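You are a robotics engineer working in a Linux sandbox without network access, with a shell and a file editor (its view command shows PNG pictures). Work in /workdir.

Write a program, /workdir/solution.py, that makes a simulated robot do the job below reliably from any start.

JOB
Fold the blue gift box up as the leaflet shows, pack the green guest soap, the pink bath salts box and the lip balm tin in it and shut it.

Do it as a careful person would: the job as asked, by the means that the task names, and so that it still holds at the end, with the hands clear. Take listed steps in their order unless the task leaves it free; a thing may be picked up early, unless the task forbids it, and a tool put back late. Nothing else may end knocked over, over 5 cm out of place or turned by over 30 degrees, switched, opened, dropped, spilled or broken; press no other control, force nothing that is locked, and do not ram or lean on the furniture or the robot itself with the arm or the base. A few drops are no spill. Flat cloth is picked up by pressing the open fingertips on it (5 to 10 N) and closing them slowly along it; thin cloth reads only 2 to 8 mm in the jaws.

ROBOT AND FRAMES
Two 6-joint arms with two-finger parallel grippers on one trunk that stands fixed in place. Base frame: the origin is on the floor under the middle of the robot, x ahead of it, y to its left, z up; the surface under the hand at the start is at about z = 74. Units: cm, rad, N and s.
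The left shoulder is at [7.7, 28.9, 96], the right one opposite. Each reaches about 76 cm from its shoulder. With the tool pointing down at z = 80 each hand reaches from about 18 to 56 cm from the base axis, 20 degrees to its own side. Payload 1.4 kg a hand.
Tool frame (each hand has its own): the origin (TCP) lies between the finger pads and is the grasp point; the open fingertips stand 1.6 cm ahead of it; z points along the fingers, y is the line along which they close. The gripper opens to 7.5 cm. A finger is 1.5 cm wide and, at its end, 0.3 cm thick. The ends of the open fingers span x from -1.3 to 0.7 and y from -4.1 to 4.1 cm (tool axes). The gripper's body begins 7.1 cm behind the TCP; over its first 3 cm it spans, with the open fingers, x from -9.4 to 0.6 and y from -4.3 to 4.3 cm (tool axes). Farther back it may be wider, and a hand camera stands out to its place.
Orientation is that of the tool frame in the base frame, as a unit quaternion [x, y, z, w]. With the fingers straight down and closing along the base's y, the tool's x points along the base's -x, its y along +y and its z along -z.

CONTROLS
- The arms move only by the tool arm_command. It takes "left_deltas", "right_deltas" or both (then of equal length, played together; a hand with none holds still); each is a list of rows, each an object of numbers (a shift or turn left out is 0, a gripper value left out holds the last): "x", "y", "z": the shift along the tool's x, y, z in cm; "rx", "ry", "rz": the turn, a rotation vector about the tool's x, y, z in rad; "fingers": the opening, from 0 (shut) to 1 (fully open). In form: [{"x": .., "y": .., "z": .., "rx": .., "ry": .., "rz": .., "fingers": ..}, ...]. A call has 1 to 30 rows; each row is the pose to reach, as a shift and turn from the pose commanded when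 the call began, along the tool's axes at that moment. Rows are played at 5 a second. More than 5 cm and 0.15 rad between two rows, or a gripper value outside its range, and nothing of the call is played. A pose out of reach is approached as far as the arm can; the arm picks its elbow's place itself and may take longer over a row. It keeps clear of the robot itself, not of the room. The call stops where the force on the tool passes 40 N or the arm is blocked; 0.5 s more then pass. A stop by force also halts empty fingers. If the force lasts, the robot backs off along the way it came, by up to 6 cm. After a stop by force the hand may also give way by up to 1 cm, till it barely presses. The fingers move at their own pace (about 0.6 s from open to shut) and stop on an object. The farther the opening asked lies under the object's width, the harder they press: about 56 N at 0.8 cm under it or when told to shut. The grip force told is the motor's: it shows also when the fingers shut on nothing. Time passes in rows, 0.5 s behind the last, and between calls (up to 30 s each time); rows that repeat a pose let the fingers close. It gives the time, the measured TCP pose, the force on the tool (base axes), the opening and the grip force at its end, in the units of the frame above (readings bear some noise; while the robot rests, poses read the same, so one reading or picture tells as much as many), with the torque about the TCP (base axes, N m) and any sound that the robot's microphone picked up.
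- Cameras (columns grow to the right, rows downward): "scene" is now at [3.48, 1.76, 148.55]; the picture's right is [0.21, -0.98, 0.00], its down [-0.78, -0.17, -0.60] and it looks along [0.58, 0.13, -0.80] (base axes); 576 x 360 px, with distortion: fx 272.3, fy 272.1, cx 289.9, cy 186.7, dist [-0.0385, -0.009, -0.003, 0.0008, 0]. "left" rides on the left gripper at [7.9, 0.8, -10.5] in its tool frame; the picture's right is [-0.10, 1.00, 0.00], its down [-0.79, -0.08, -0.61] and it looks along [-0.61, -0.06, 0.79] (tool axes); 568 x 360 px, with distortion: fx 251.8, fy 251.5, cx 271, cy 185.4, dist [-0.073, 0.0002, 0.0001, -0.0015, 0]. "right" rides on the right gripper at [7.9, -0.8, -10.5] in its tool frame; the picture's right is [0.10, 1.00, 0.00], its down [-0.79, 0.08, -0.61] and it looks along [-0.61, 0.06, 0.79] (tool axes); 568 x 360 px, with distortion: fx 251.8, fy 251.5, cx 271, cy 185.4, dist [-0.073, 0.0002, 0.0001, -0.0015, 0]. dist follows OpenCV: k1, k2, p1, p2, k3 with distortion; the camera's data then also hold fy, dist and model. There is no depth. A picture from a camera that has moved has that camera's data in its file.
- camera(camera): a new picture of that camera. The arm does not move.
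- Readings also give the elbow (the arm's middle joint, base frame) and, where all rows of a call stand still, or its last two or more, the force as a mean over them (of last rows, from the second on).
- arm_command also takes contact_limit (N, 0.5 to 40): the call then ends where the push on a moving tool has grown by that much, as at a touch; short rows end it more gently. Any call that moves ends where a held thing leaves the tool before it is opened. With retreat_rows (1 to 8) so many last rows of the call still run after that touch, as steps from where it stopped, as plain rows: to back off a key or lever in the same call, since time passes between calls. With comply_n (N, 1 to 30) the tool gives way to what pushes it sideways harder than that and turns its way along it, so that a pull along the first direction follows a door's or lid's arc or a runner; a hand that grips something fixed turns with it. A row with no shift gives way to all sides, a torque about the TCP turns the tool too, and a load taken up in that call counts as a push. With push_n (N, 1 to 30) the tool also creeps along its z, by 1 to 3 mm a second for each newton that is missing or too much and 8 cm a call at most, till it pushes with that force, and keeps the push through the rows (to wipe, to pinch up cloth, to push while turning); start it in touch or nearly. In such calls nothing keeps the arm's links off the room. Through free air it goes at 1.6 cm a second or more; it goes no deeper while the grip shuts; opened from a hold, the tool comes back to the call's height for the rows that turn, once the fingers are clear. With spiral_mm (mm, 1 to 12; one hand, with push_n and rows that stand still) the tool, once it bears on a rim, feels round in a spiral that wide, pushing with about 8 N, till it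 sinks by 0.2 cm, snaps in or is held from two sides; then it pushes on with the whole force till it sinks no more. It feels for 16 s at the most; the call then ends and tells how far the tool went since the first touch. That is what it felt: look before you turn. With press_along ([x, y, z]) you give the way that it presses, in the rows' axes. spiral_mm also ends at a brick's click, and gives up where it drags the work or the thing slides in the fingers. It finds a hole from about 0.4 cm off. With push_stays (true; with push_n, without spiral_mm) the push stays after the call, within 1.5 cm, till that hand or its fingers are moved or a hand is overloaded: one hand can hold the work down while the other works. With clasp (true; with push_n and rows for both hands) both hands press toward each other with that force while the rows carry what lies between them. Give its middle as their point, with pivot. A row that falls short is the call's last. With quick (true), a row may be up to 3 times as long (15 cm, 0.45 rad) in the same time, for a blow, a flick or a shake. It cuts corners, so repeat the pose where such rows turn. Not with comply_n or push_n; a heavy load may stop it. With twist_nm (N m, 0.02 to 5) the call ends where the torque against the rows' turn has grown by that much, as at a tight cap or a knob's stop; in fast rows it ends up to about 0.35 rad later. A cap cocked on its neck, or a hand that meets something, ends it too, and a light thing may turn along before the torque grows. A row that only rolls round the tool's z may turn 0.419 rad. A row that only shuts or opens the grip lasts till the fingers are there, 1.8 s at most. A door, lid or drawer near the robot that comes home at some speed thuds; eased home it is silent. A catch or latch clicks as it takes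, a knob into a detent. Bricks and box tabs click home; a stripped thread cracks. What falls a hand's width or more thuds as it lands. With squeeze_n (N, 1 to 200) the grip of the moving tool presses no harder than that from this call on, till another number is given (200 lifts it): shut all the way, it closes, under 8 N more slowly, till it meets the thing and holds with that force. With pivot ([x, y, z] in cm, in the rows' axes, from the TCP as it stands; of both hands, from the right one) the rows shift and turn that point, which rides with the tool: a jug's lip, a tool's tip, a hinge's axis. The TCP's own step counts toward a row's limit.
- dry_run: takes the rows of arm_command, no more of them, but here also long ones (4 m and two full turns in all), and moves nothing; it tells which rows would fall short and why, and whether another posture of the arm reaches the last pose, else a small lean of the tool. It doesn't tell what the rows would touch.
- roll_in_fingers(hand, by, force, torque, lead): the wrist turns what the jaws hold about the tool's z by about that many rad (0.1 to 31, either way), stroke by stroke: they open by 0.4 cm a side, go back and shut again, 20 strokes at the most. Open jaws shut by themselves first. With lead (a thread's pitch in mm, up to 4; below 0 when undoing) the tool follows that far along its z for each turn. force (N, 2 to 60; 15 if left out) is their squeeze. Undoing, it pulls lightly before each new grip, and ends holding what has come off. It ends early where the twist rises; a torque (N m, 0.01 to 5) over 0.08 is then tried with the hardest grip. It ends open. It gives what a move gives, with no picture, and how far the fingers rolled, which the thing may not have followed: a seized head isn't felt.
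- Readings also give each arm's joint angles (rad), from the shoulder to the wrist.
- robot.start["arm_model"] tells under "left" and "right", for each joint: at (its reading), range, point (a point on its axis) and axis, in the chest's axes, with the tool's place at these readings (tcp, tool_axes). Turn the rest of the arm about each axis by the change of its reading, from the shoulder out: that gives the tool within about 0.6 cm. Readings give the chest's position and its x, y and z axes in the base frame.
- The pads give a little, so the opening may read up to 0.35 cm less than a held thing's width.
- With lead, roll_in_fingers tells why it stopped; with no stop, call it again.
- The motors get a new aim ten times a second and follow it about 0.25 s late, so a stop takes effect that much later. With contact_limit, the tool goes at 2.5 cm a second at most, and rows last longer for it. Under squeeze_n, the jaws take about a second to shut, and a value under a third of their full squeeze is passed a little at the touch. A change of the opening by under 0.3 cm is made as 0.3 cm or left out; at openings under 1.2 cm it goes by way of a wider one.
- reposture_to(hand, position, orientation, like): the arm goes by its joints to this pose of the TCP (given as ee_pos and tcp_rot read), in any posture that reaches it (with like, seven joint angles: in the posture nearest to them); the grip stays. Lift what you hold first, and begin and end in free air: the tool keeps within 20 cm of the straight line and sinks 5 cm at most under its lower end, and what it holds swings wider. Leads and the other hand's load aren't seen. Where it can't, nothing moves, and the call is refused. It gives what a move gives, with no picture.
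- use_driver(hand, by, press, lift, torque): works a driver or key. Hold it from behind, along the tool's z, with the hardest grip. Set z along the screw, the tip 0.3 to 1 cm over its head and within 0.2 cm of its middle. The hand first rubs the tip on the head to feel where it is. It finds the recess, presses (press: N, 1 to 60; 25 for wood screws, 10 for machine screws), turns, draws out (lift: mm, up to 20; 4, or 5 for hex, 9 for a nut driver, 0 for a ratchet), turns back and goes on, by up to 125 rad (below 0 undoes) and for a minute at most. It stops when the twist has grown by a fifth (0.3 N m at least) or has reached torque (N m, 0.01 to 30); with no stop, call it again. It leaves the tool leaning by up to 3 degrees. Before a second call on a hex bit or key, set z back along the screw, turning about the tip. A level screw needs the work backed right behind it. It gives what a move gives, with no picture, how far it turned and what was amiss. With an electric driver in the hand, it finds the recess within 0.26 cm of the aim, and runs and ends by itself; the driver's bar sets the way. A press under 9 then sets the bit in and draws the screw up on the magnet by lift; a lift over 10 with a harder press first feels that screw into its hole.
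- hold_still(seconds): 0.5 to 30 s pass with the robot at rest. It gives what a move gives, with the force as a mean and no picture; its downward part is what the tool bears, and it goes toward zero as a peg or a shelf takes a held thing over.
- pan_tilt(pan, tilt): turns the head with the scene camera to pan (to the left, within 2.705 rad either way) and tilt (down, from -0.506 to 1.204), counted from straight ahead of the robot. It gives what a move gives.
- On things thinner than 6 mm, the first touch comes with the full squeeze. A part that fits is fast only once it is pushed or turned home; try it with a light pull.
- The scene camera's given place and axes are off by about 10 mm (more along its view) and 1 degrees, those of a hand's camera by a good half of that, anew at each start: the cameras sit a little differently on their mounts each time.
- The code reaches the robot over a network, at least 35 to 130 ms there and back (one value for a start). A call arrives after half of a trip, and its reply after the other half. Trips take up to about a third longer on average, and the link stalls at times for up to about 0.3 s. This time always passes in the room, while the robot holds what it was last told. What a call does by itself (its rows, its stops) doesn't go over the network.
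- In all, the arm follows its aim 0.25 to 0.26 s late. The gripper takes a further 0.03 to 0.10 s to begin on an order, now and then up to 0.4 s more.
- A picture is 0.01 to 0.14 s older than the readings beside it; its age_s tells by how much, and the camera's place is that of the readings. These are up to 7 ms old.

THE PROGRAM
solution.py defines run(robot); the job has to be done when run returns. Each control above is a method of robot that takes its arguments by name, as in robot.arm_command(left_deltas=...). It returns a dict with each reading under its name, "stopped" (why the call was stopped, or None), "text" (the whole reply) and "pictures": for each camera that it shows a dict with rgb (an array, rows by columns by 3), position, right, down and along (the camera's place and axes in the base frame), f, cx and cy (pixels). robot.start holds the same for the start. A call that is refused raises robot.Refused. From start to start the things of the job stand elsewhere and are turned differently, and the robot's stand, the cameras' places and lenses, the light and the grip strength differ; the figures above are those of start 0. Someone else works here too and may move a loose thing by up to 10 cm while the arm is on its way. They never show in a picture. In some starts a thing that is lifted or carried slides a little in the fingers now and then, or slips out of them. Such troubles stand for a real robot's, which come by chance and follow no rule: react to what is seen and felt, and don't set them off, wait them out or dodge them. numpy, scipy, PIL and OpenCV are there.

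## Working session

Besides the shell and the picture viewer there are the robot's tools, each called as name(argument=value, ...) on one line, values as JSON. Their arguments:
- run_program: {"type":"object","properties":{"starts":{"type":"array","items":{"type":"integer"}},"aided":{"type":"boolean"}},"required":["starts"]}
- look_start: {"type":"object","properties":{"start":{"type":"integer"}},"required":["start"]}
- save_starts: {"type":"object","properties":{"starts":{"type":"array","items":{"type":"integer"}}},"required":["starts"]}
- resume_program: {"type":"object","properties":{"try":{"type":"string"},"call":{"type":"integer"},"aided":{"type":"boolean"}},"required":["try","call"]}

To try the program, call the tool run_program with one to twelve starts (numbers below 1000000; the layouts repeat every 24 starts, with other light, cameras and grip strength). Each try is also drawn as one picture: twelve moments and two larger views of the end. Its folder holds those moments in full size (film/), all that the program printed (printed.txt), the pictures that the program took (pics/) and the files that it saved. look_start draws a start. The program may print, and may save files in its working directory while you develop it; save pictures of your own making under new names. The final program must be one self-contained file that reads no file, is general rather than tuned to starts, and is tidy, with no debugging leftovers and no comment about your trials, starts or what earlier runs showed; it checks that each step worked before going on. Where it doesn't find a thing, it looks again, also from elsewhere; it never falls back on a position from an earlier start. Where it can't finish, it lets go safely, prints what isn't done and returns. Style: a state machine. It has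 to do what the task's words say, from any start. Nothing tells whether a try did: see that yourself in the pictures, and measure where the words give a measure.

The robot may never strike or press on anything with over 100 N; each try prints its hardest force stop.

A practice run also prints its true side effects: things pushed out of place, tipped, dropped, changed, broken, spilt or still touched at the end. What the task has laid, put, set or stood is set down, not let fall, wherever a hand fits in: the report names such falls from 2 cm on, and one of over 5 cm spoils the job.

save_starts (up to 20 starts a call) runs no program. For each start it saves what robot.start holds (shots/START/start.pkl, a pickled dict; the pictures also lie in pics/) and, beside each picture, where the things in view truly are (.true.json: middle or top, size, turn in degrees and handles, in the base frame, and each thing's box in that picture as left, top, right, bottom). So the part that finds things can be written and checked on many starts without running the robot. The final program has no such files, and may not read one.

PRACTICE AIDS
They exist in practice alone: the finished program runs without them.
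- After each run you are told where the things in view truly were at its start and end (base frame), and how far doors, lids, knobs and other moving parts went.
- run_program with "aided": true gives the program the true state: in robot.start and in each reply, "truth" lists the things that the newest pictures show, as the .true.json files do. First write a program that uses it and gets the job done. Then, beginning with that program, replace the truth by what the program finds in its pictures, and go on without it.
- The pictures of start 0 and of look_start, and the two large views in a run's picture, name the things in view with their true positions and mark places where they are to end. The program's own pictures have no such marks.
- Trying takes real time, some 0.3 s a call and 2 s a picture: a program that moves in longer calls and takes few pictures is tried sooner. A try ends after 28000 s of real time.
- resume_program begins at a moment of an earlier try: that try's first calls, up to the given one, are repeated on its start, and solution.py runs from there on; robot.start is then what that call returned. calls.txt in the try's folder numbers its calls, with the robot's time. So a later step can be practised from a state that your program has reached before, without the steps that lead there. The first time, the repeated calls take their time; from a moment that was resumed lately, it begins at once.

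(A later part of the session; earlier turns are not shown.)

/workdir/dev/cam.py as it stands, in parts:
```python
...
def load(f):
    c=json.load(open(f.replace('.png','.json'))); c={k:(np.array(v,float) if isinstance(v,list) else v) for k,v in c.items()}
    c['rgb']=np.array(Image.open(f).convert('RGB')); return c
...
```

```bash
cd /workdir && cat src/c_fold.py src/x_exp.py
```

```text
# ---------------------------------------------------------------- working on the card


class Worker:
    """One hand at work in the box's frame, mirrored for the left side."""

    def __init__(self, arms, box, hand, side):
        self.arms, self.box, self.hand = arms, box, hand
        self.mirror = np.diag([side, 1.0, 1.0])
        self.flip = np.diag([1.0, side, 1.0])

    def aim(self, point, axes, gap=0.0, finger=0, force=(0, 0, 0), tip=None, bearing=None):
        """The aim that puts a fingertip (finger -1, 1, or 0 for the middle) on the point, pushing with the force."""
        frame = self.box.axes @ self.mirror
        at = self.box.origin + frame @ vec(*point)
        tool = frame @ axes @ self.flip
        place = at - frame @ axes @ (fingertip(axes, gap, finger) if tip is None else tip)
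        return Aim(*under_load(self.hand, place, tool, frame @ vec(*force), at if bearing is None else self.box.origin + frame @ vec(*bearing)), gap)

    def go(self, *aims, step=4.0, **options):
        return self.arms.move({self.hand: list(aims)}, step, **options)

    def where(self, gap=0.0, finger=0, tip=None):
        """Where that fingertip is now."""
        frame = self.box.axes @ self.mirror
        place, tool = self.arms.pose(self.hand)
        axes = frame.T @ tool @ self.flip
        return frame.T @ (place - self.box.origin) + axes @ (fingertip(axes, gap, finger) if tip is None else tip)

    def rise(self, height, gap=None):
        """Straight up till the TCP is that far over the table."""
        now = self.arms.aim[self.hand]
        place, axes = self.arms.pose(self.hand)
        gap = now.gap if gap is None else gap
        self.go(Aim(place + .5 * EZ, axes, now.gap), Aim(vec(*place[:2], max(place[2] + .5, TABLE + height)), axes, gap))

    def hold_down(self, point, axes, force=30):
        x, y = point
        self.go(self.aim((x, y, 11), axes))
        self.go(self.aim((x, y, 1.5), axes), step=2.5)
        self.go(self.aim((x, y, .3), axes), self.aim((x, y, .3), axes, force=(0, 0, -force)), step=1.2)

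    def lift_edge(self, hinge, outward, length, axes, top, push=5.0):
        """Presses a finger pad against a flat panel's edge and carries the edge up on its arc."""
        out = vec(*outward, 0)
        finger = 1 if axes[:, 1] @ out > 0 else -1

        def aim(place, force=(0, 0)):
            return self.aim(vec(*hinge, 0) + place[0] * out + place[1] * EZ, axes, FULL_GAP, finger,
                            force[0] * out + force[1] * EZ)

        def place():
            at = self.where(FULL_GAP, finger) - vec(*hinge, 0)
            return vec(at @ out, at[2])

        start = length + 1.6
        self.go(aim((start, 10)))
        self.go(aim((start, 1.4)), step=3)
        self.go(aim((start, .1), (0, -4)), step=.6)
        floor = place()[1]
        edge = vec(length, floor)
        self.go(aim((start, floor), (0, -2)), aim(edge, (-push, -2)), step=.6)
        for _ in range(4):
            before, edge = edge, vec(place()[0], floor)
            self.go(aim(edge, (-2, -5)), aim(edge, (-push, -3)), aim(edge, (-push, -1.5)), step=.6)
            if abs(place()[0] - edge[0]) < .15:
                break
        edge = place()
        pivot = edge - vec(length, 0)
        note('edge', _, floor, edge - (length, 0))
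        angle = led = 0
        for _ in range(3):
            arc = np.arange(led, led + top - angle + 8, 3)
            self.go(*(aim(pivot + length * unit(a), -push * unit(.8 * a) + unit(a + 90)) for a in arc), step=.7)
            reach, led = place() - pivot, arc[-1]
            angle = np.degrees(np.arctan2(reach[1], reach[0]))
            note('carried', np.linalg.norm(reach) - length, angle)
            if angle > top - 4:
                break
        clear = [pivot + (length + 1.5) * unit(a) for a in (angle, 30)]
        self.go(aim(pivot + length * unit(angle)), *map(aim, clear), step=1.5)
        return pivot

    def sweep(self, centre, zero, quarter, radius, axes, start, top, push, back=70, behind=.3, first_radius=None, last=None, dwell=0):
        """Pushes a panel round its hinge with the shut fingers, from the direction zero toward quarter and beyond."""
        def aim(angle, loaded):
            c, s = unit(angle)
            along, across = c * zero + s * quarter, c * quarter - s * zero
            force = np.interp(angle, (0, 30, 125, 160), (0, .7 * push, push, last or push)) if loaded else 0
            far = np.interp(angle, (start, 50), (first_radius or radius, radius))
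            return self.aim(centre + far * along - behind * across, axes(angle) if callable(axes) else axes, force=force * across)

        self.go(*(aim(a, True) for a in np.linspace(start, top, int(top - start) // 8 + 1)), step=1)
        if dwell: self.arms.last = self.arms.robot.hold_still(seconds=dwell)
        at = self.where() - centre
        note('swept', np.degrees(np.arctan2(at @ quarter, at @ zero)) % 360, np.hypot(at @ quarter, at @ zero))
        self.go(*(aim(a, False) for a in np.linspace(top, back, 7)), step=1.5)

    def fold_over(self, hinge, outward, length, axes, top, push, radius=4.2, back=70, last=None, dwell=0):
        """Slides the shut fingers under a raised edge and folds the panel over."""
        out, centre = vec(*outward, 0), vec(*hinge, .15)
        self.go(self.aim(centre + (length + 1.5) * out + 4 * EZ, axes))
        self.go(self.aim(centre + (length + 1.5) * out + .3 * EZ, axes), self.aim(centre + (length - .8) * out + .3 * EZ, axes),
                step=.8)
        self.sweep(centre, out, EZ, radius, axes, 8, top, push, back, first_radius=length - 1, last=last, dwell=dwell)


def fingertip(axes, gap, finger):
    """Tool coordinates of the end of a finger's pad; of a nodding hand, its lower corner."""
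    return vec(np.clip(-4 * axes[2, 0], -.5, .5), finger * gap / 2, 1.6)


class Box:
    pass


class Job:
    def __init__(self, robot):
        self.robot, self.arms, self.box = robot, Arms(robot), Box()

    def pair(self, side):
        return Worker(self.arms, self.box, HAND[side], side), Worker(self.arms, self.box, HAND[-side], side)

    def park(self, *hands):
        for hand in hands:
            Worker(self.arms, self.box, hand, 1).rise(14)
        self.arms.move({h: [Aim(vec(24, 40 if h == 'left' else -34, 98), attitude(180), 0)] for h in hands})

    def look(self):
        self.park('left', 'right')
        self.robot.pan_tilt(pan=0.2, tilt=1.1)
        self.box.origin, self.box.axes = true_box(self.robot.camera(camera='scene'))
        note('look')

    def back_ear(self, side=1):
        work, help_ = self.pair(side)
        self.see()
        help_.hold_down((-2, 3), attitude(-90, 10, 30), 25) if side > 0 else help_.hold_down((-4, 2), attitude(-90, 3, 20), 21)
        shift = work.lift_edge((9.5, 8.4), (1, 0), 5.5, attitude(-90, 20, -15), 40)[0]
        work.fold_over((9.5 + shift, 8.4), (1, 0), 5.5, attitude(-90, 20, -20), 157, 2.2, 4, dwell=10)
        work.rise(11)
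        note('back ear')

    def tip_base(self):
        work, help_ = self.pair(1)
        help_.rise(6)
        help_.hold_down((-2, -8.2), attitude(180, 20, -10), 25)
        pivot, grip, tcp = vec(0, -5.9, .15), vec(9.7, 8.5, 3.4), vec(0, 0, 0)

        def aim(angle, gap=0.0):
            r = turn(EX, angle)
            return work.aim(pivot + r @ (grip - pivot), r @ attitude(-90, 25), gap, tip=tcp, force=r @ EZ * np.clip(angle / 10 - 1, 0, 3))

        work.go(work.aim(grip + 6 * EZ, attitude(-90, 25), 4.5, tip=tcp))
        work.go(aim(0, 4.5), step=2)
        work.go(aim(0), aim(0))
        note('pinched', self.arms.gap('right'))
        work.go(*(aim(a) for a in range(5, 46, 5)), step=1.5)
        note('tipped', work.where(tip=tcp), self.arms.force('right'))
        work.go(*(aim(a) for a in range(40, 19, -5)), step=1.5)
        help_.rise(9)
        note('let go')
        work.go(*(aim(a) for a in range(15, -1, -5)), step=1.5)
        work.go(aim(0, 4), step=1.5)
        work.rise(11)
        note('tipped back')

    def front_wall(self):
        work, help_ = self.pair(1)
        help_.hold_down((-4, 3), attitude(-90, 0, 35), 25)
        work.fold_over((4, -5.9), (0, -1), 6.25, attitude(0, 20, 15), 155, 4.5, 4.5, back=70, last=9, dwell=20)
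        work.rise(11)
        note('front')

    def see(self):
        self.box.origin, self.box.axes = true_box(self.arms.last)

    def front_ear(self, side=1):
        work, help_ = self.pair(side)
        self.see()
        lean, tcp = turn(EX, 7), vec(0, 0, 0)

        def aim(angle, gap=0.0, up=0.0, twist=None):
            r = lean @ turn(EZ, angle)
            axes = lean @ attitude(180 + (angle if twist is None else twist), 15)
            return work.aim(vec(9.5, -5.9, .15) + r @ vec(3.6, 0, 4.4) + up * EZ, axes, gap, tip=tcp)

        work.go(aim(5, 5.5, 6, 32))
        work.go(aim(5, 5.5, 0, 32), step=2)
        work.go(aim(12, 2, 0, 32), aim(32), aim(32), step=1)
        note('ear pinched', work.where(tip=tcp), self.arms.gap(work.hand))
        work.go(*(aim(a) for a in range(40, 146, 10)), step=1.5)
        self.arms.last = self.robot.hold_still(seconds=10)
        note('ear held', work.where(tip=tcp) - (9.5, -5.9, 0))
        self.robot.camera(camera='scene')
        work.go(*(aim(a) for a in range(135, 84, -10)), step=1.5)
        lean = turn(EX, -1)
        work.go(aim(85), step=1)
        work.go(aim(85, 3), aim(85, 3, 6), step=2)
        note('front ear')

    def inner_wall(self, side=1):
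        work, help_ = self.pair(side)
        self.see()
        shift = work.lift_edge((16.5, 0), (1, 0), 6.4, attitude(-90, 10, -15), 58)[0]
        work.fold_over((16.5 + shift, 0), (1, 0), 6.4, attitude(-90, 10, -20), 170, 3, back=80, dwell=15)
        work.rise(11)
        note('inner')

    def left_side(self):
        self.pair(1)[1].rise(12)
        self.arms.move({'left': [self.pair(-1)[0].aim((20, 4, 14), attitude(-90, 20, -15))]})
        self.back_ear(-1)
        self.front_ear(-1)
        self.inner_wall(-1)

    def back_wall(self):
        work, help_ = self.pair(-1)
        self.see()
        work.rise(12)
        self.pair(1)[0].rise(12)
        pivot, grip, tcp = vec(0, 5.9, .15), vec(9.6, 4.0, 3.1), vec(0, 0, 0)

        def aim(angle, lag, gap=0.0, up=0.0, down=0.0):
            return work.aim(pivot + turn(EX, angle) @ grip + up * EZ, attitude(-90, angle - lag), gap, tip=tcp, force=-down * EZ, bearing=(5, 2, 0))

        def raised(lag):
            z = self.box.axes.T @ self.arms.pose(work.hand)[1][:, 2]
            return np.degrees(np.arctan2(z[1], -z[2])) + lag

        work.go(aim(0, 4, 4.5, 7))
        help_.hold_down((-4, -2), attitude(-90, 15, 12), 20)
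        for start, lag, top in ((0, 4, 58), (26, 32, 85), (41, 45, 100)):
            work.go(aim(start, lag, 4, 3.5))
            work.go(aim(start, lag, 4), step=2)
            work.go(aim(start, lag), aim(start, lag), squeeze_n=200)
            note('pinched', self.arms.gap(work.hand), raised(lag))
            work.go(*(aim(a, lag) for a in np.linspace(start, top, 12)), step=1.5)
            note('raised', raised(lag), self.box.axes.T @ self.arms.force('left'))
            if top > 90:
                break
            self.arms.last = self.robot.hold_still(seconds=10)
            work.go(*(aim(a, lag) for a in np.linspace(top, .5 * top, 6)), step=1.5)
            work.go(aim(.5 * top, lag, 4))
            note('let go')
        top = raised(lag)
        work.go(aim(top - 6, lag), step=1)
        note('back', raised(lag))
        work.go(aim(top - 6, lag, down=18), step=1)
        note('pressed', raised(lag), self.box.axes.T @ self.arms.force('left'))
        help_.rise(14)
        note('held')
        self.robot.camera(camera='scene')

    def clamp(self):
        work, help_ = self.pair(1)
        self.see()
        help_.go(Aim(*self.arms.pose('left'), 0))
        help_.go(Aim(*self.arms.pose('left'), 4))
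        note('left off')
        help_.rise(15)
        help_.go(help_.aim((-17, 0, 14), attitude(-90, 25, 10), 5))
        grip, tcp = vec(9.5, 2, 4.4), vec(0, 0, 0)
        axes = attitude(-90, 40)
        work.go(work.aim(grip + 8 * EZ, axes, 5, tip=tcp))
        work.go(work.aim(grip, axes, 5, tip=tcp), step=2)
        work.go(work.aim(grip, axes, 0, tip=tcp))
        work.go(work.aim(grip, axes, 0, tip=tcp, force=-18 * EZ, bearing=(5, 1, 0)), step=1)
        note('clamped', self.arms.gap('right'))

    def roll_left(self):
        self.roll(-1)

    def roll(self, side=1):
        work, help_ = self.pair(side)
        self.see()
        nod = 22
        finger = 1 if attitude(-90)[0, 1] > 0 else -1
        pivot, grip, tcp = vec(9.83, -.7, .15), vec(5.9, 0, 4.6), vec(0, 0, 0)

        def hook(angle, gap=0.0, up=0.0):
            r = turn(EY, -angle)
            return work.aim(pivot + r @ grip + up * EZ, attitude(-90, nod, 6 + .35 * angle), gap, tip=tcp,
                            force=r @ EZ * min(angle / 5, 2))

        work.go(hook(0, 5, 8))
        work.go(hook(0, 5), step=2)
        work.go(hook(0), hook(0))
        note('hook pinched', self.arms.gap(work.hand))
        work.go(*(hook(a) for a in range(5, 46, 5)), step=1.2)
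        note('outer up', work.where(tip=tcp) - pivot)
        work.go(*(hook(a) for a in range(40, 19, -5)), step=1.2)
        work.go(hook(20, 5), hook(20, 5, 6))
        note('outer')
        work.go(work.aim((19, -.5, 11), attitude(-90, nod, -35)))
        work.fold_over((9.83, -.5), (1, 0), 6.5, attitude(-90, nod, -35), 95, 4, 4.8, back=40, dwell=5)
        note('creased')

        def aim(x, z, tilt, gap, force=(0, 0)):
            return work.aim((9.83 + x, -.5, z), attitude(-90, nod, -tilt), gap, finger, (force[0], 0, force[1]))

        def carry(a, off=0.0, back=0.0, push=0.0, gap=5.5):
            tilt = np.interp(a, (55, 90), (50, 38))
            tip = 4.4 * unit(a) + (.15 + off) * unit(a - 90) + (0, .15) + back * unit(90 - tilt)
            return aim(*tip, tilt, gap, push * unit(a + 90))

        work.go(carry(42, 1.3, 5, gap=0), carry(42, 1.3, 5))
        work.go(carry(42, 1.3), step=1.2)
        note('entered', work.where(5.5, finger))
        for a in (60, 75, 90):
            work.go(*(carry(b, push=np.interp(b, (45, 90), (2, 5))) for b in (a - 10, a - 5, a)), step=.7)
            note('wall', a, work.where(5.5, finger))
        self.robot.camera(camera='scene')
        for tilt, gap, z, down in ((23, 5.5, 4.3, 2), (12, 4.9, 3.7, 4), (0, 4, 2.8, 5), (0, 3, 1.1, 4)):
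            work.go(aim(.15, z, tilt, gap, (-3, -down)), step=.7)
            note('press', tilt, gap, work.where(gap, finger), self.arms.gap(work.hand))
        work.go(aim(.1, 1.1, 0, 0, (0, -2)), aim(.1, 1.1, 0, 0, (0, -2)))
        self.gap = self.arms.gap(work.hand); note('pinch', self.gap, work.where(self.gap, finger))
        work.go(aim(1, 1.5, 0, 3))
        work.rise(14)
        note('rolled')
        if self.gap > 1.2: raise Failed
        self.robot.camera(camera='scene')

    STAGES = ['look', 'back_ear', 'tip_base', 'front_wall', 'front_ear', 'inner_wall', 'left_side', 'back_wall', 'roll', 'clamp', 'roll_left']
```

```bash
cd /workdir && cat dev/shim.py dev/runner.py && cat chk.sh dev/fake.py && cat m.py && cat dev/geo.py dev/cam.py && cat start0/pics/000_scene.json; ls start0 start0/pics; ls runs/047_start9 runs/047_start9/pics
```

```text
# ---- development only
import pickle as _pk
np.set_printoptions(precision=2, suppress=True, linewidth=200)
_D = dict(calls=0, log=[], arms=None, marks={})
def _short(n):
    n=n.replace('blue gift box ','').replace('right ','R').replace('left ','L')
    for a,b in(('front ear','fe'),('back ear','be'),('outer wall','out'),('wall top','top'),('inner wall','in'),('lid wing','wing'),('front wall','front'),('back wall','back'),('tuck flap','tuck')): n=n.replace(a,b)
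    return n
def _angles(r): return {_short(t['name']):t['now'] for t in r.get('truth',[]) if 'now' in t}
def note(*a):
    r=_D.get('last',{}); now=_angles(r); old=_D.setdefault('seen',{})
    ch={k:round(v) for k,v in now.items() if abs(v-old.get(k,0))>2}; old.update({k:now[k] for k in ch})
    b=[(*t['centre'][:2],t['yaw'],t['tilt']) for t in r.get('truth',[]) if t['name']=='blue gift box']
    mv=b if b!=_D.get('b') else ''; _D['b']=b
    print(_D['calls'],*[round(float(x),2) if isinstance(x,(float,np.floating)) else x for x in a],' '.join(f'{k}={v}' for k,v in ch.items()),mv)
class Spy:
    def __init__(s,r): s._r=r; s.start=r.start; s.Refused=r.Refused; _D['last']=r.start; s._keys=set(r.start)
    def __getattr__(s,n):
        def f(**k):
            r=getattr(s._r,n)(**k); _D['calls']+=1; _D['last']=r
            for key in r:
                if key not in s._keys and 'mean force' not in key and 'joints allow' not in key and key not in('truth','taken','stops so far') and not key.startswith('stopped in'): print(_D['calls'],'  !!',key[:40],str(r[key])[:110])
            if r.get('stopped'): print(_D['calls'],'  STOP',r['stopped'][:200])
            _D['log'].append((_D['calls'],n,{h:tuple(a) for h,a in _D['arms'].aim.items()} if _D['arms'] else None,{k:v for k,v in r.items() if k not in('pictures','text')}))
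            return r
        return f
def _save(): _pk.dump((_D['log'],_D['marks']),open('log.pkl','wb'))
def true_box(r):
    t=[t for t in r['truth'] if t['name']=='blue gift box'][0]
    return vec(t['centre'][0],t['centre'][1],TABLE),turn(EZ,t['yaw'])


def run(robot):
    robot = Spy(robot); job = Job(robot); _D['arms'] = job.arms
    first = 0
    if RESUME:
        first, _D['calls'], aims, state = _pk.loads(RESUME)
        job.arms.aim = {h: Aim(*a[0]) for h, a in aims.items()}; job.arms.sent = {h: Aim(*a[1]) for h, a in aims.items()}
        job.box.__dict__.update(state.pop('box')); job.__dict__.update(state)
    try:
        for i, name in list(enumerate(STAGES or job.STAGES))[first:]:
            state = {k: v for k, v in job.__dict__.items() if isinstance(v, (int, float, str, list, dict, set, np.ndarray))}; state['box'] = dict(job.box.__dict__)
            _D['marks'][i] = _pk.dumps((i, _D['calls'], {h: (tuple(a), tuple(job.arms.sent[h])) for h, a in job.arms.aim.items()}, state))
            print('##', i, name, 'call', _D['calls'])
            getattr(job, name)()
    finally:
        _save()
#!/bin/bash
python3 /workdir/dev/fake.py "$@" 2>&1 | grep -oE "## [0-9]+ [a-z_]+ call [0-9]+|call [0-9]+ (joint|hands).*|.*Error.*|.*line [0-9]+, in.*" | tr '\n' ';' | cut -c1-3000; echo
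"""Dry run of solution.py with an ideal robot: joint room and hand-hand clearance.  fake.py x y [stages]"""
import sys; sys.path.insert(0,'/workdir/dev'); sys.path.insert(0,'/workdir')
import os; os.chdir('/tmp')
import numpy as np, geo, solution as S
from scipy.spatial.transform import Rotation as Rot
x,y=map(float,sys.argv[1:3]); S.RESUME=None
if len(sys.argv)>3: S.STAGES=sys.argv[3].split(',')
nominal={}
ul=S.under_load
def under(h,p,R,F,at):
    o=ul(h,p,R,F,at); nominal[tuple(np.round(o[0],3))]=(p,R); return o
S.under_load=under; S.JOINT_DRAG*=0
class R:
    Refused=RuntimeError
    def __init__(s):
        s.c={'left':(np.array([31.,11,95]),geo.DOWN),'right':(np.array([35.,-18,95]),geo.DOWN)}; s.g={'left':7.5,'right':7.5}; s.start=s.rep(); s.n=0
    def nom(s,h): return nominal.get(tuple(np.round(s.c[h][0],3)),s.c[h])
    def rep(s):
        r={'stopped':None,'text':'','truth':[{'name':'blue gift box','centre':[x,y,74],'yaw':-90,'tilt':0}]}
        for h in s.c: p,A=s.nom(h); r.update({h+'_ee_pos':p,h+'_tcp_rot':Rot.from_matrix(A).as_quat(),h+'_finger_gap':s.g[h],h+'_wrist_force':[0,0,0],h+'_gripper_force':0})
        return r
    def arm_command(s,**k):
        s.n+=1; c0=dict(s.c); worst=(9,); near=(9,)
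        n=max(len(k.get(h+'_deltas',[])) for h in c0)
        for i in range(n):
            for h in c0:
                if h+'_deltas' not in k: continue
                r=k[h+'_deltas'][i]; p,A=c0[h]; s.c[h]=(p+A@[r['x'],r['y'],r['z']],A@Rot.from_rotvec([r['rx'],r['ry'],r['rz']]).as_matrix()); s.g[h]=r['fingers']*7.5
                m=S.joint_room(h,*s.c[h])
                if m<worst[0]: worst=(round(m,2),h,S.joints_for(h,*s.c[h]))
            if i%4==0 or i==n-1:
                for f in (s.nom,s.c.get):
                    d=geo.nearest(geo.arm_parts('left',*f('left'),s.g['left']),geo.arm_parts('right',*f('right'),s.g['right']),far=2.5)
                    if d[0]<near[0]: near=d
        if worst[0]<.12: print('   call',S._D['calls']+1,'joint',*worst)
        if near[0]<2.5: print('   call',S._D['calls']+1,'hands',*near)
        return s.rep()
    def __getattr__(s,n): return lambda **k:s.rep()
S.note=lambda *a:print(S._D['calls'],a[0],end='; ')
S.run(R())
#!/usr/bin/env python3
# montage: m.py run cols scale names...  (names: numbers or 'all'); hand pictures are turned upright
import sys,glob,os
from PIL import Image,ImageDraw
run=sorted(glob.glob(f'/workdir/runs/{int(sys.argv[1]):03d}_*'))[0]; cols=int(sys.argv[2]); sc=float(sys.argv[3])
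fs=[f for f in sorted(glob.glob(run+'/pics/*.png')) if not os.path.basename(f).startswith('000')]
a=sys.argv[4:]
crop=None
for x in a:
    if x.startswith('crop='): crop=tuple(map(int,x[5:].split(',')))
a=[x for x in a if not x.startswith('crop=')]
if a and a[0] in('scene','left','right'): fs=[f for f in fs if a[0] in os.path.basename(f)]; a=a[1:]
if a and ':' in a[0]: fs=eval('fs['+a[0]+']')
elif a: fs=[fs[int(x)] for x in a]
w,h=(576,360) if not crop else (crop[2]-crop[0],crop[3]-crop[1])
w,h=int(w*sc),int(h*sc)
M=Image.new('RGB',(w*cols,h*((len(fs)+cols-1)//cols)))
for i,f in enumerate(fs):
    im=Image.open(f).convert('RGB')
    if 'scene' not in f: im=im.rotate(180)
    if crop: im=im.crop(crop)
    im=im.resize((int(im.width*sc),int(im.height*sc)),Image.BICUBIC); ImageDraw.Draw(im).text((3,3),os.path.basename(f)[:-4],fill='red')
    M.paste(im,(w*(i%cols),h*(i//cols)))
M.save('/tmp/m.png'); print(len(fs),M.size)
"""Offline geometry: convex parts of the hands, panels of the box, distances, drawing."""
import sys; sys.path.insert(0,'/workdir/dev')
from lib1 import *
from scipy.spatial import ConvexHull
def cbox(x,y,z): return np.array([[a,b,c] for a in x for b in y for c in z],float)
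def cyl(a,b,r,n=10):
    a,b=np.array(a,float),np.array(b,float); d=(b-a)/np.linalg.norm(b-a); u=np.cross(d,[.3,.5,.8]); u/=np.linalg.norm(u); v=np.cross(d,u)
    return np.array([p+r*(np.cos(t)*u+np.sin(t)*v) for p in(a,b) for t in np.arange(n)*2*np.pi/n])
def hand_parts(h,gap):
    g=gap/2; P={}
    for s in(1,-1):
        P['tip%d'%s]=np.r_[cbox((-.55,.6),(s*g,s*(g+.3)),(1.6,)),cbox((-2.4,.6),(s*g,s*(g+.65)),(-.4,))]
        P['fin%d'%s]=np.r_[cbox((-2.4,.6),(s*g,s*(g+.65)),(-.4,)),cbox((-6.6,.6),(s*g,s*(g+2.0)),(-4.6,)),[[-1.5,s*(g+2.9),-4.8]]]
        P['root%d'%s]=np.r_[cbox((-6.6,.6),(s*g,s*(g+2.0)),(-4.6,)),cbox((-9.2,.6),(s*g,s*(g+1.6)),(-6.4,-7.1)),[[-1.5,s*(g+2.9),-4.8]]]
    P['body']=cbox((-9.4,.6),(-4.3,4.3),(-7.1,-9.3))
    P['motor']=cyl((-4.4,0,-9.3),(-4.4,0,-19.5),3.0)
    c=.8 if h=='left' else -.8
    P['boom']=cyl((-2,0,-12),(8,c,-12),.6,4)
    P['cam']=cbox((7.2,10),(c-1.3,c+1.3),(-10.3,-13.2))
    return P
def arm_parts(h,p,R,gap):
    P={k:v@R.T+p for k,v in hand_parts(h,gap).items()}
    q=ik(h,p,R)
    if q is not None:
        _,_,J,A=fk(h,q)
        P['j6']=cyl(J[4]+A[4]*(3 if h=='left' else -3),J[4]+A[4]*(8.5 if h=='left' else -8.5),3.0)
        P['j5']=cyl(J[3]-A[3]*3.8,J[3]+A[3]*3.8,3.2)
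        P['fore']=cyl(J[2]+(0,0,3),J[3],3.3); P['upper']=cyl(J[1],J[2],3.8)
    return P
def mirror(P): return [(-x,y) for x,y in P][::-1]
def flipy(P): return [(x,-y) for x,y in P][::-1]
EAR=[(9.5,-12.0),(12.6,-11.7),(15.0,-10.3),(15.0,-6.3),(9.5,-6.15)]
WING=[(8.68,12.5),(10.5,13.3),(12.3,14.9),(14.05,17.5),(14.05,21.2),(8.68,23.1)]
rect=lambda a,b,c,d:[(a,c),(b,c),(b,d),(a,d)]
PAN={'base':(None,None,None,rect(-9.83,9.83,-5.9,5.9)),
 'front':('base',(0,-5.9),(-1,0),rect(-9.5,9.5,-12.15,-5.9)),'back':('base',(0,5.9),(1,0),rect(-9.5,9.5,5.9,12.19)),
 'lid':('back',(0,12.19),(1,0),rect(-8.68,8.68,12.19,23.68)),
 'tuck':('lid',(0,23.68),(1,0),[(-8.2,23.68),(8.2,23.68),(8.2,27.6),(7.6,28.9),(6.4,29.4),(-6.4,29.4),(-7.6,28.9),(-8.2,27.6)])}
for n,s in(('R',1),('L',-1)):
    f=(lambda P:P) if s>0 else mirror
    PAN[n+'fe']=('front',(9.5*s,0),(0,-s),f(EAR)); PAN[n+'be']=('back',(9.5*s,0),(0,-s),f(flipy(EAR)))
    PAN[n+'out']=('base',(9.83*s,0),(0,-s),f(rect(9.83,16.13,-6,6))); PAN[n+'top']=(n+'out',(16.13*s,0),(0,-s),f(rect(16.13,16.79,-5.7,5.7)))
    PAN[n+'in']=(n+'top',(16.79*s,0),(0,-s),f([(16.79,-5.6),(22.9,-5.3),(22.9,5.3),(16.79,5.6)])); PAN[n+'wing']=('lid',(8.68*s,0),(0,-s),f(WING))
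def panels(ang,c=V(0,0,0),RB=np.eye(3)):
    T={};out={}
    for k,(par,piv,ax,poly) in PAN.items():
        if par is None: T[k]=(RB,c)
        else:
            R=Rot.from_rotvec(np.radians(ang.get(k,0))*V(*ax,0)).as_matrix(); o=V(*piv,.15); Rp,tp=T[par]; T[k]=(Rp@R,tp+Rp@(o-R@o))
        out[k]=np.array([[x,y,z] for z in(0,.3) for x,y in poly])@T[k][0].T+T[k][1]
    return out
def dist(A,B):
    """distance between convex sets (Gilbert); 0 when they meet"""
    v=A[0]-B[0]
    for i in range(200):
        w=A[np.argmin(A@v)]-B[np.argmax(B@v)]; n=np.linalg.norm(v)
        if n<.02: return 0.
        if n-w@v/n<.02: break
        d=w-v; v=v+d*np.clip(-v@d/(d@d),0,1)
    return max(0.,float(w@v/n))
def nearest(P,Q,skip=lambda a,b:False,far=6):
    best=(far,None,None); S=lambda X:{k:(v.mean(0),np.linalg.norm(v-v.mean(0),axis=1).max()) for k,v in X.items()}; sp,sq=S(P),S(Q)
    for a in P:
        for b in Q:
            if skip(a,b) or np.linalg.norm(sp[a][0]-sq[b][0])-sp[a][1]-sq[b][1]>best[0]: continue
            d=dist(P[a],Q[b])
            if d<best[0]: best=(round(d,1),a,b)
    return best
def wire(im,parts,pr,col):
    for v in parts.values():
        H=ConvexHull(v); u=pr(v)
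        for i,(t,nb) in enumerate(zip(H.simplices,H.neighbors)):
            for k in range(3):
                if H.equations[i,:3]@H.equations[nb[k],:3]<.98:
                    a,b=t[(k+1)%3],t[(k+2)%3]; cv2.line(im,tuple(np.clip(u[a]*16,-1e6,1e6).astype(int)),tuple(np.clip(u[b]*16,-1e6,1e6).astype(int)),col,1,cv2.LINE_AA,4)
import numpy as np, json, cv2
from PIL import Image
def load(f):
    c=json.load(open(f.replace('.png','.json'))); c={k:(np.array(v,float) if isinstance(v,list) else v) for k,v in c.items()}
    c['rgb']=np.array(Image.open(f).convert('RGB')); return c
def proj(c,P):
    Q=(np.asarray(P,float)-c['position'])@np.array([c['right'],c['down'],c['along']]).T
    z=np.maximum(Q[...,2],1e-3); x=Q[...,0]/z; y=Q[...,1]/z; k1,k2,p1,p2,k3=c['dist']; r=np.minimum(x*x+y*y,2.5); s=1+k1*r+k2*r*r+k3*r**3
    return np.stack([c['f']*(x*s+2*p1*x*y+p2*(r+2*x*x))+c['cx'],c['fy']*(y*s+p1*(r+2*y*y)+2*p2*x*y)+c['cy']],-1)
def rect(c,org,yaw,xr,yr,s,z=74.3):
    X,Y=np.meshgrid(np.arange(xr[0],xr[1],1/s),np.arange(yr[1],yr[0],-1/s)); a=np.radians(yaw)
    P=np.stack([org[0]+X*np.cos(a)-Y*np.sin(a),org[1]+X*np.sin(a)+Y*np.cos(a),0*X+z],-1)
    u=proj(c,P).astype(np.float32); return cv2.remap(c['rgb'],u[...,0],u[...,1],cv2.INTER_CUBIC)
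{"position": [3.48, 1.76, 148.55], "right": [0.2132, -0.977, 0.0], "down": [-0.7847, -0.1712, -0.5958], "along": [0.5821, 0.127, -0.8031], "f": 272.3, "cx": 289.9, "cy": 186.7, "fy": 272.1, "dist": [-0.0385, -0.009, -0.003, 0.0008, 0], "model": "radial", "age_s": 0.035}start0:
pics

start0/pics:
000_left.json
000_left.png
000_right.json
000_right.png
000_scene.json
000_scene.png
runs/047_start9:
calls.txt
film
film.png
log.pkl
pics
printed.txt
solution.py

runs/047_start9/pics:
226_scene.json
226_scene.png
234_scene.json
234_scene.png
```

View /workdir/start0/pics/000_scene.png

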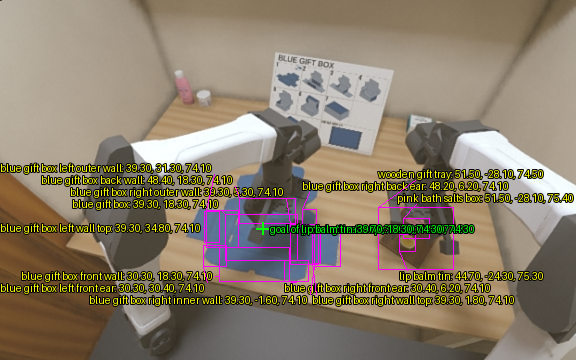

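```bash
cd /workdir && ls runs/047_start9/film pics | head -40; cat runs/047_start9/printed.txt | tail -30; tail -5 runs/047_start9/calls.txt | cut -c1-200; ls runs | tr '\n' ' '; python3 - <<'E'
import pickle
L,M=pickle.load(open('runs/047_start9/log.pkl','rb'))
r=L[-1][3]
for t in r['truth']: print({k:v for k,v in t.items() if k not in('box',)})
E
```

```text
pics:

runs/047_start9/film:
00_363s.png
01_382s.png
02_382s.png
03_406s.png
04_406s.png
05_430s.png
06_430s.png
07_440s.png
08_440s.png
09_450s.png
10_450s.png
11_450s.png
## 10 roll_left call 161
164 hook pinched 0.22 Lin=6 Rin=93 Rout=90 Rtop=87 Rbe=90 Ltop=91 Rfe=90 Lfe=84 Lbe=91 [(39.3, 13.7, -90.0, 0)]
165 outer up [ 2.3  -0.28  8.  ] Lin=1 Ltop=73 Lout=44 
167 outer Lin=4 back=88 Ltop=79 
172 swept 91.63 4.93 Lout=90 Lfe=90 [(39.3, 13.6, -90.0, 0)]
173 creased Lout=50 Lfe=85 
175 entered [14.31 -0.62  2.24] Ltop=105 Lout=55 Lfe=93 
176 wall 60 [11.25 -0.73  4.48] Ltop=96 Lout=68 Lfe=87 Lbe=94 
177 wall 75 [10.05 -0.84  4.83] Lout=84 
178 wall 90 [ 9.47 -0.92  4.83] Lout=90 Lfe=90 
180 press 23 5.5 [ 9.52 -0.94  4.27] 5.54  
181 press 12 4.9 [ 9.58 -0.98  3.56] 4.86 Ltop=99 Lin=15 front=88 
182 press 0 4 [ 9.74 -0.86  2.64] 3.82 Lin=41 
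183 press 0 3 [ 9.7  -0.63  1.11] 2.99 Lin=60 Lbe=90 
184 pinch 0.86 [ 9.97 -0.55  1.34] Lin=108 Ltop=72 
185   !! heard click, click
186 rolled Ltop=84 Lin=95 
183 445.7 s arm_command
184 446.9 s arm_command
185 448.1 s arm_command
186 449.7 s arm_command
187 449.7 s camera
002_start1 004_start6 005_start9 006_start9 007_start9 008_start9 009_start9 010_start9 011_start9 012_start9 013_start9 014_start9 015_start9 016_start9 017_start3 017_start33 018_start9 019_start9 020_start9 021_start9 022_start9 023_start9 024_start9 025_start9 026_start9 027_start9 028_start9 029_start9 030_start9 031_start9 032_start9 033_start9 034_start9 035_start9 036_start9 037_start9 038_start9 039_start9 040_start9 041_start9 042_start9 043_start9 044_start9 045_start9 046_start9 047_start9 {'name': 'blue gift box', 'centre': [39.3, 13.6, 74.1], 'size': [19.6, 11.8, 0.3], 'yaw': -90.0, 'tilt': 0, 'foot_top_z': [74.0, 74.3]}
{'name': 'blue gift box inside', 'top': [39.7, 13.6, 74.3], 'size': [15.2, 9.1], 'yaw': -90.0}
{'name': 'pink bath salts box', 'centre': [45.7, -21.2, 75.4], 'size': [7.5, 4.0, 2.0], 'yaw': 126.0, 'tilt': 0, 'foot_top_z': [74.4, 76.4]}
{'name': 'lip balm tin', 'centre': [51.9, -16.6, 75.3], 'size': [4.3, 4.3, 1.9], 'yaw': 126.0, 'tilt': 0, 'foot_top_z': [74.4, 76.3]}
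{'name': 'blue gift box right inner wall', 'centre': [39.3, 4.4, 77.4], 'handles': [[39.3, 4.4, 75.0]], 'moves': 'turns', 'axis': [-1.0, 0.0, 0.0], 'pivot': [39.3, 4.4, 80.5], 'now': 92.0, 'shut_open': [90.0, 0.0]}
{'name': 'blue gift box right outer wall', 'centre': [39.3, 3.7, 77.3], 'moves': 'turns', 'axis': [-1.0, 0.0, 0.0], 'pivot': [39.3, 3.7, 74.1], 'now': 90.3, 'shut_open': [90.0, 0.0]}
{'name': 'blue gift box right back ear', 'centre': [42.6, 4.1, 77.2], 'handles': [[40.5, 4.1, 76.9]], 'moves': 'turns', 'axis': [-0.02, 0.0, -1.0], 'pivot': [45.3, 4.1, 77.4], 'now': 89.8, 'shut_open': [90.0, 0.0]}
{'name': 'blue gift box right wall top', 'centre': [39.3, 4.1, 80.5], 'moves': 'turns', 'axis': [-1.0, 0.0, 0.0], 'pivot': [39.3, 3.8, 80.4], 'now': 88.4, 'shut_open': [90.0, 0.0]}
{'name': 'blue gift box right front ear', 'centre': [35.9, 4.1, 77.2], 'handles': [[38.0, 4.1, 76.9]], 'moves': 'turns', 'axis': [-0.02, 0.0, 1.0], 'pivot': [33.3, 4.1, 77.4], 'now': 89.8, 'shut_open': [90.0, 0.0]}
{'name': 'blue gift box left lid wing', 'centre': [45.6, 24.6, 86.3], 'handles': [[45.6, 26.9, 87.5]], 'moves': 'turns', 'axis': [0.03, 0.0, 1.0], 'pivot': [45.5, 22.3, 86.0], 'now': -0.1, 'shut_open': [90.0, 0.0]}
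{'name': 'blue gift box left wall top', 'centre': [39.3, 23.1, 80.5], 'moves': 'turns', 'axis': [1.0, 0.0, 0.0], 'pivot': [39.3, 23.4, 80.5], 'now': 84.0, 'shut_open': [90.0, 0.0]}
{'name': 'blue gift box right lid wing', 'centre': [45.5, 2.5, 86.3], 'handles': [[45.6, 0.3, 87.5]], 'moves': 'turns', 'axis': [-0.03, 0.0, -1.0], 'pivot': [45.5, 4.9, 86.0], 'now': -0.5, 'shut_open': [90.0, 0.0]}
{'name': 'blue gift box back wall', 'centre': [45.3, 13.6, 77.3], 'moves': 'turns', 'axis': [0.0, -1.0, 0.0], 'pivot': [45.2, 13.6, 74.1], 'now': 88.7, 'shut_open': [90.0, 0.0]}
{'name': 'blue gift box left inner wall', 'centre': [39.3, 22.7, 77.4], 'handles': [[39.3, 22.7, 75.1]], 'moves': 'turns', 'axis': [1.0, 0.0, 0.0], 'pivot': [39.3, 22.8, 80.5], 'now': 95.3, 'shut_open': [90.0, 0.0]}
{'name': 'blue gift box left outer wall', 'centre': [39.3, 23.4, 77.3], 'moves': 'turns', 'axis': [1.0, 0.0, 0.0], 'pivot': [39.3, 23.4, 74.2], 'now': 89.6, 'shut_open': [90.0, 0.0]}
{'name': 'blue gift box left front ear', 'centre': [36.0, 23.1, 77.2], 'handles': [[38.0, 23.1, 76.9]], 'moves': 'turns', 'axis': [0.02, 0.0, -1.0], 'pivot': [33.3, 23.1, 77.4], 'now': 89.5, 'shut_open': [90.0, 0.0]}
```

```bash
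cd /workdir && ./m.py 47 2 2 scene crop=100,120,420,330
```

```text
2 (1280, 420)
```

View /tmp/m.png

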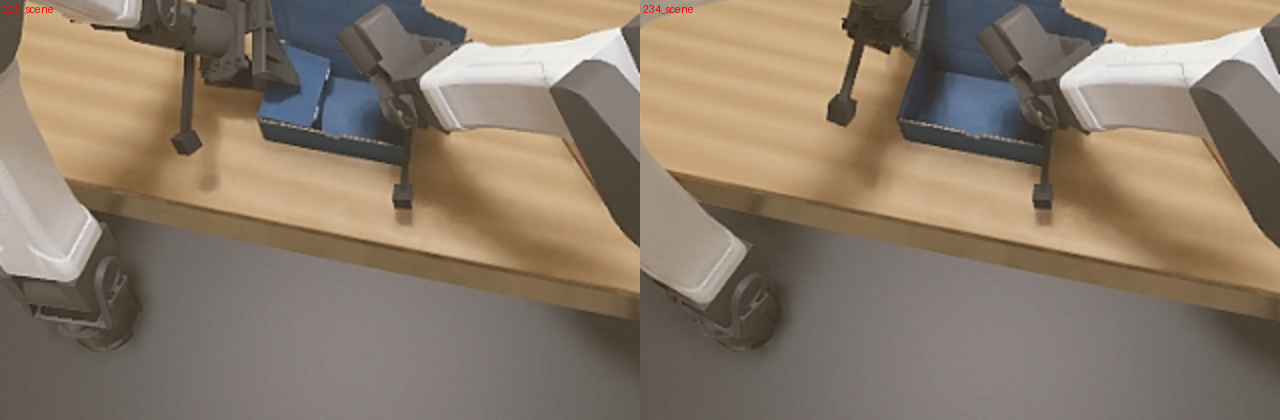

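```bash
cd /workdir && ls runs/002_start1/pics runs/004_start6/pics runs/005_start9/pics; ls /tmp/*.png
```

```text
runs/002_start1/pics:
000_left.json
000_left.png
000_right.json
000_right.png
000_scene.json
000_scene.png

runs/004_start6/pics:
000_left.json
000_left.png
000_right.json
000_right.png
000_scene.json
000_scene.png
003_scene.json
003_scene.png
005_left.json
005_left.png
007_left.json
007_left.png
009_left.json
009_left.png
012_left.json
012_left.png

runs/005_start9/pics:
000_left.json
000_left.png
000_right.json
000_right.png
000_scene.json
000_scene.png
003_scene.json
003_scene.png
005_left.json
005_left.png
007_left.json
007_left.png
010_left.json
010_left.png
012_left.json
012_left.png
014_left.json
014_left.png
016_left.json
016_left.png
019_right.json
019_right.png
021_right.json
021_right.png
022_scene.json
022_scene.png
028_right.json
028_right.png
034_right.json
034_right.png
/tmp/a.png
/tmp/m.png
/tmp/m0.png
/tmp/m1.png
```

```bash
cd /workdir && ./m.py 4 2 1 left
```

```text
4 (1152, 720)
```

View /tmp/m.png

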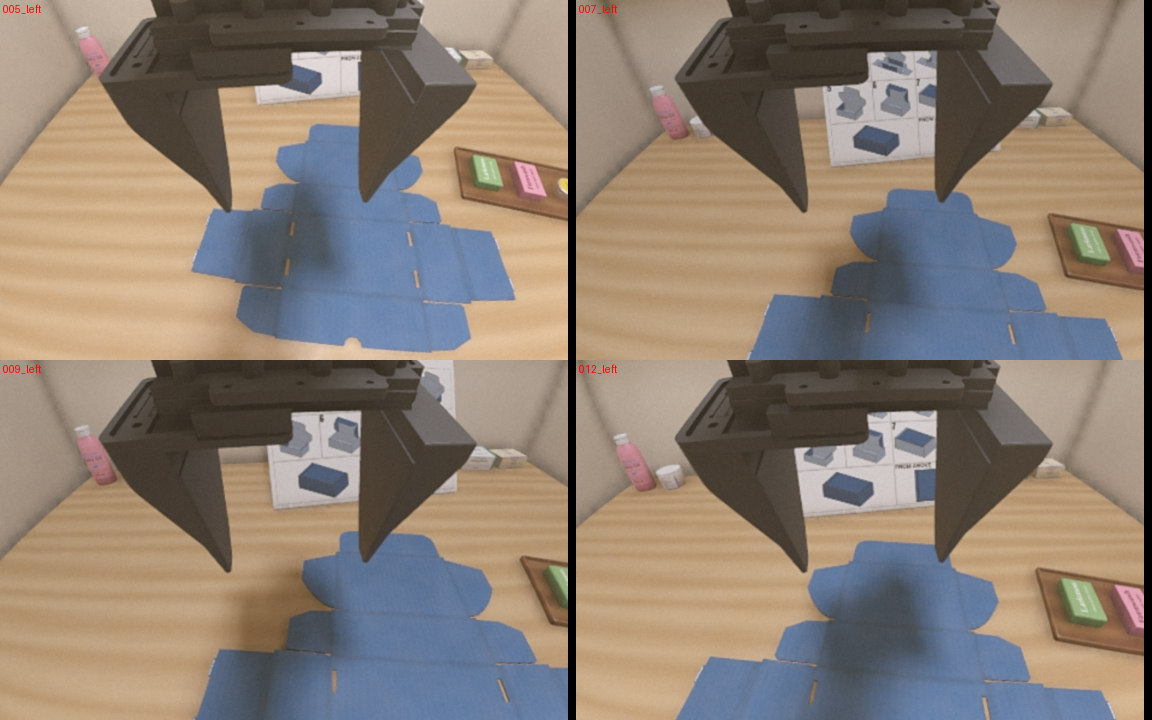

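```bash
cd /workdir && python3 - <<'E'
from PIL import Image
im=Image.open('runs/004_start6/pics/003_scene.png'); print(im.size)
im.resize((1152,720),Image.LANCZOS).save('/tmp/m.png')
E
```

```text
(576, 360)
```

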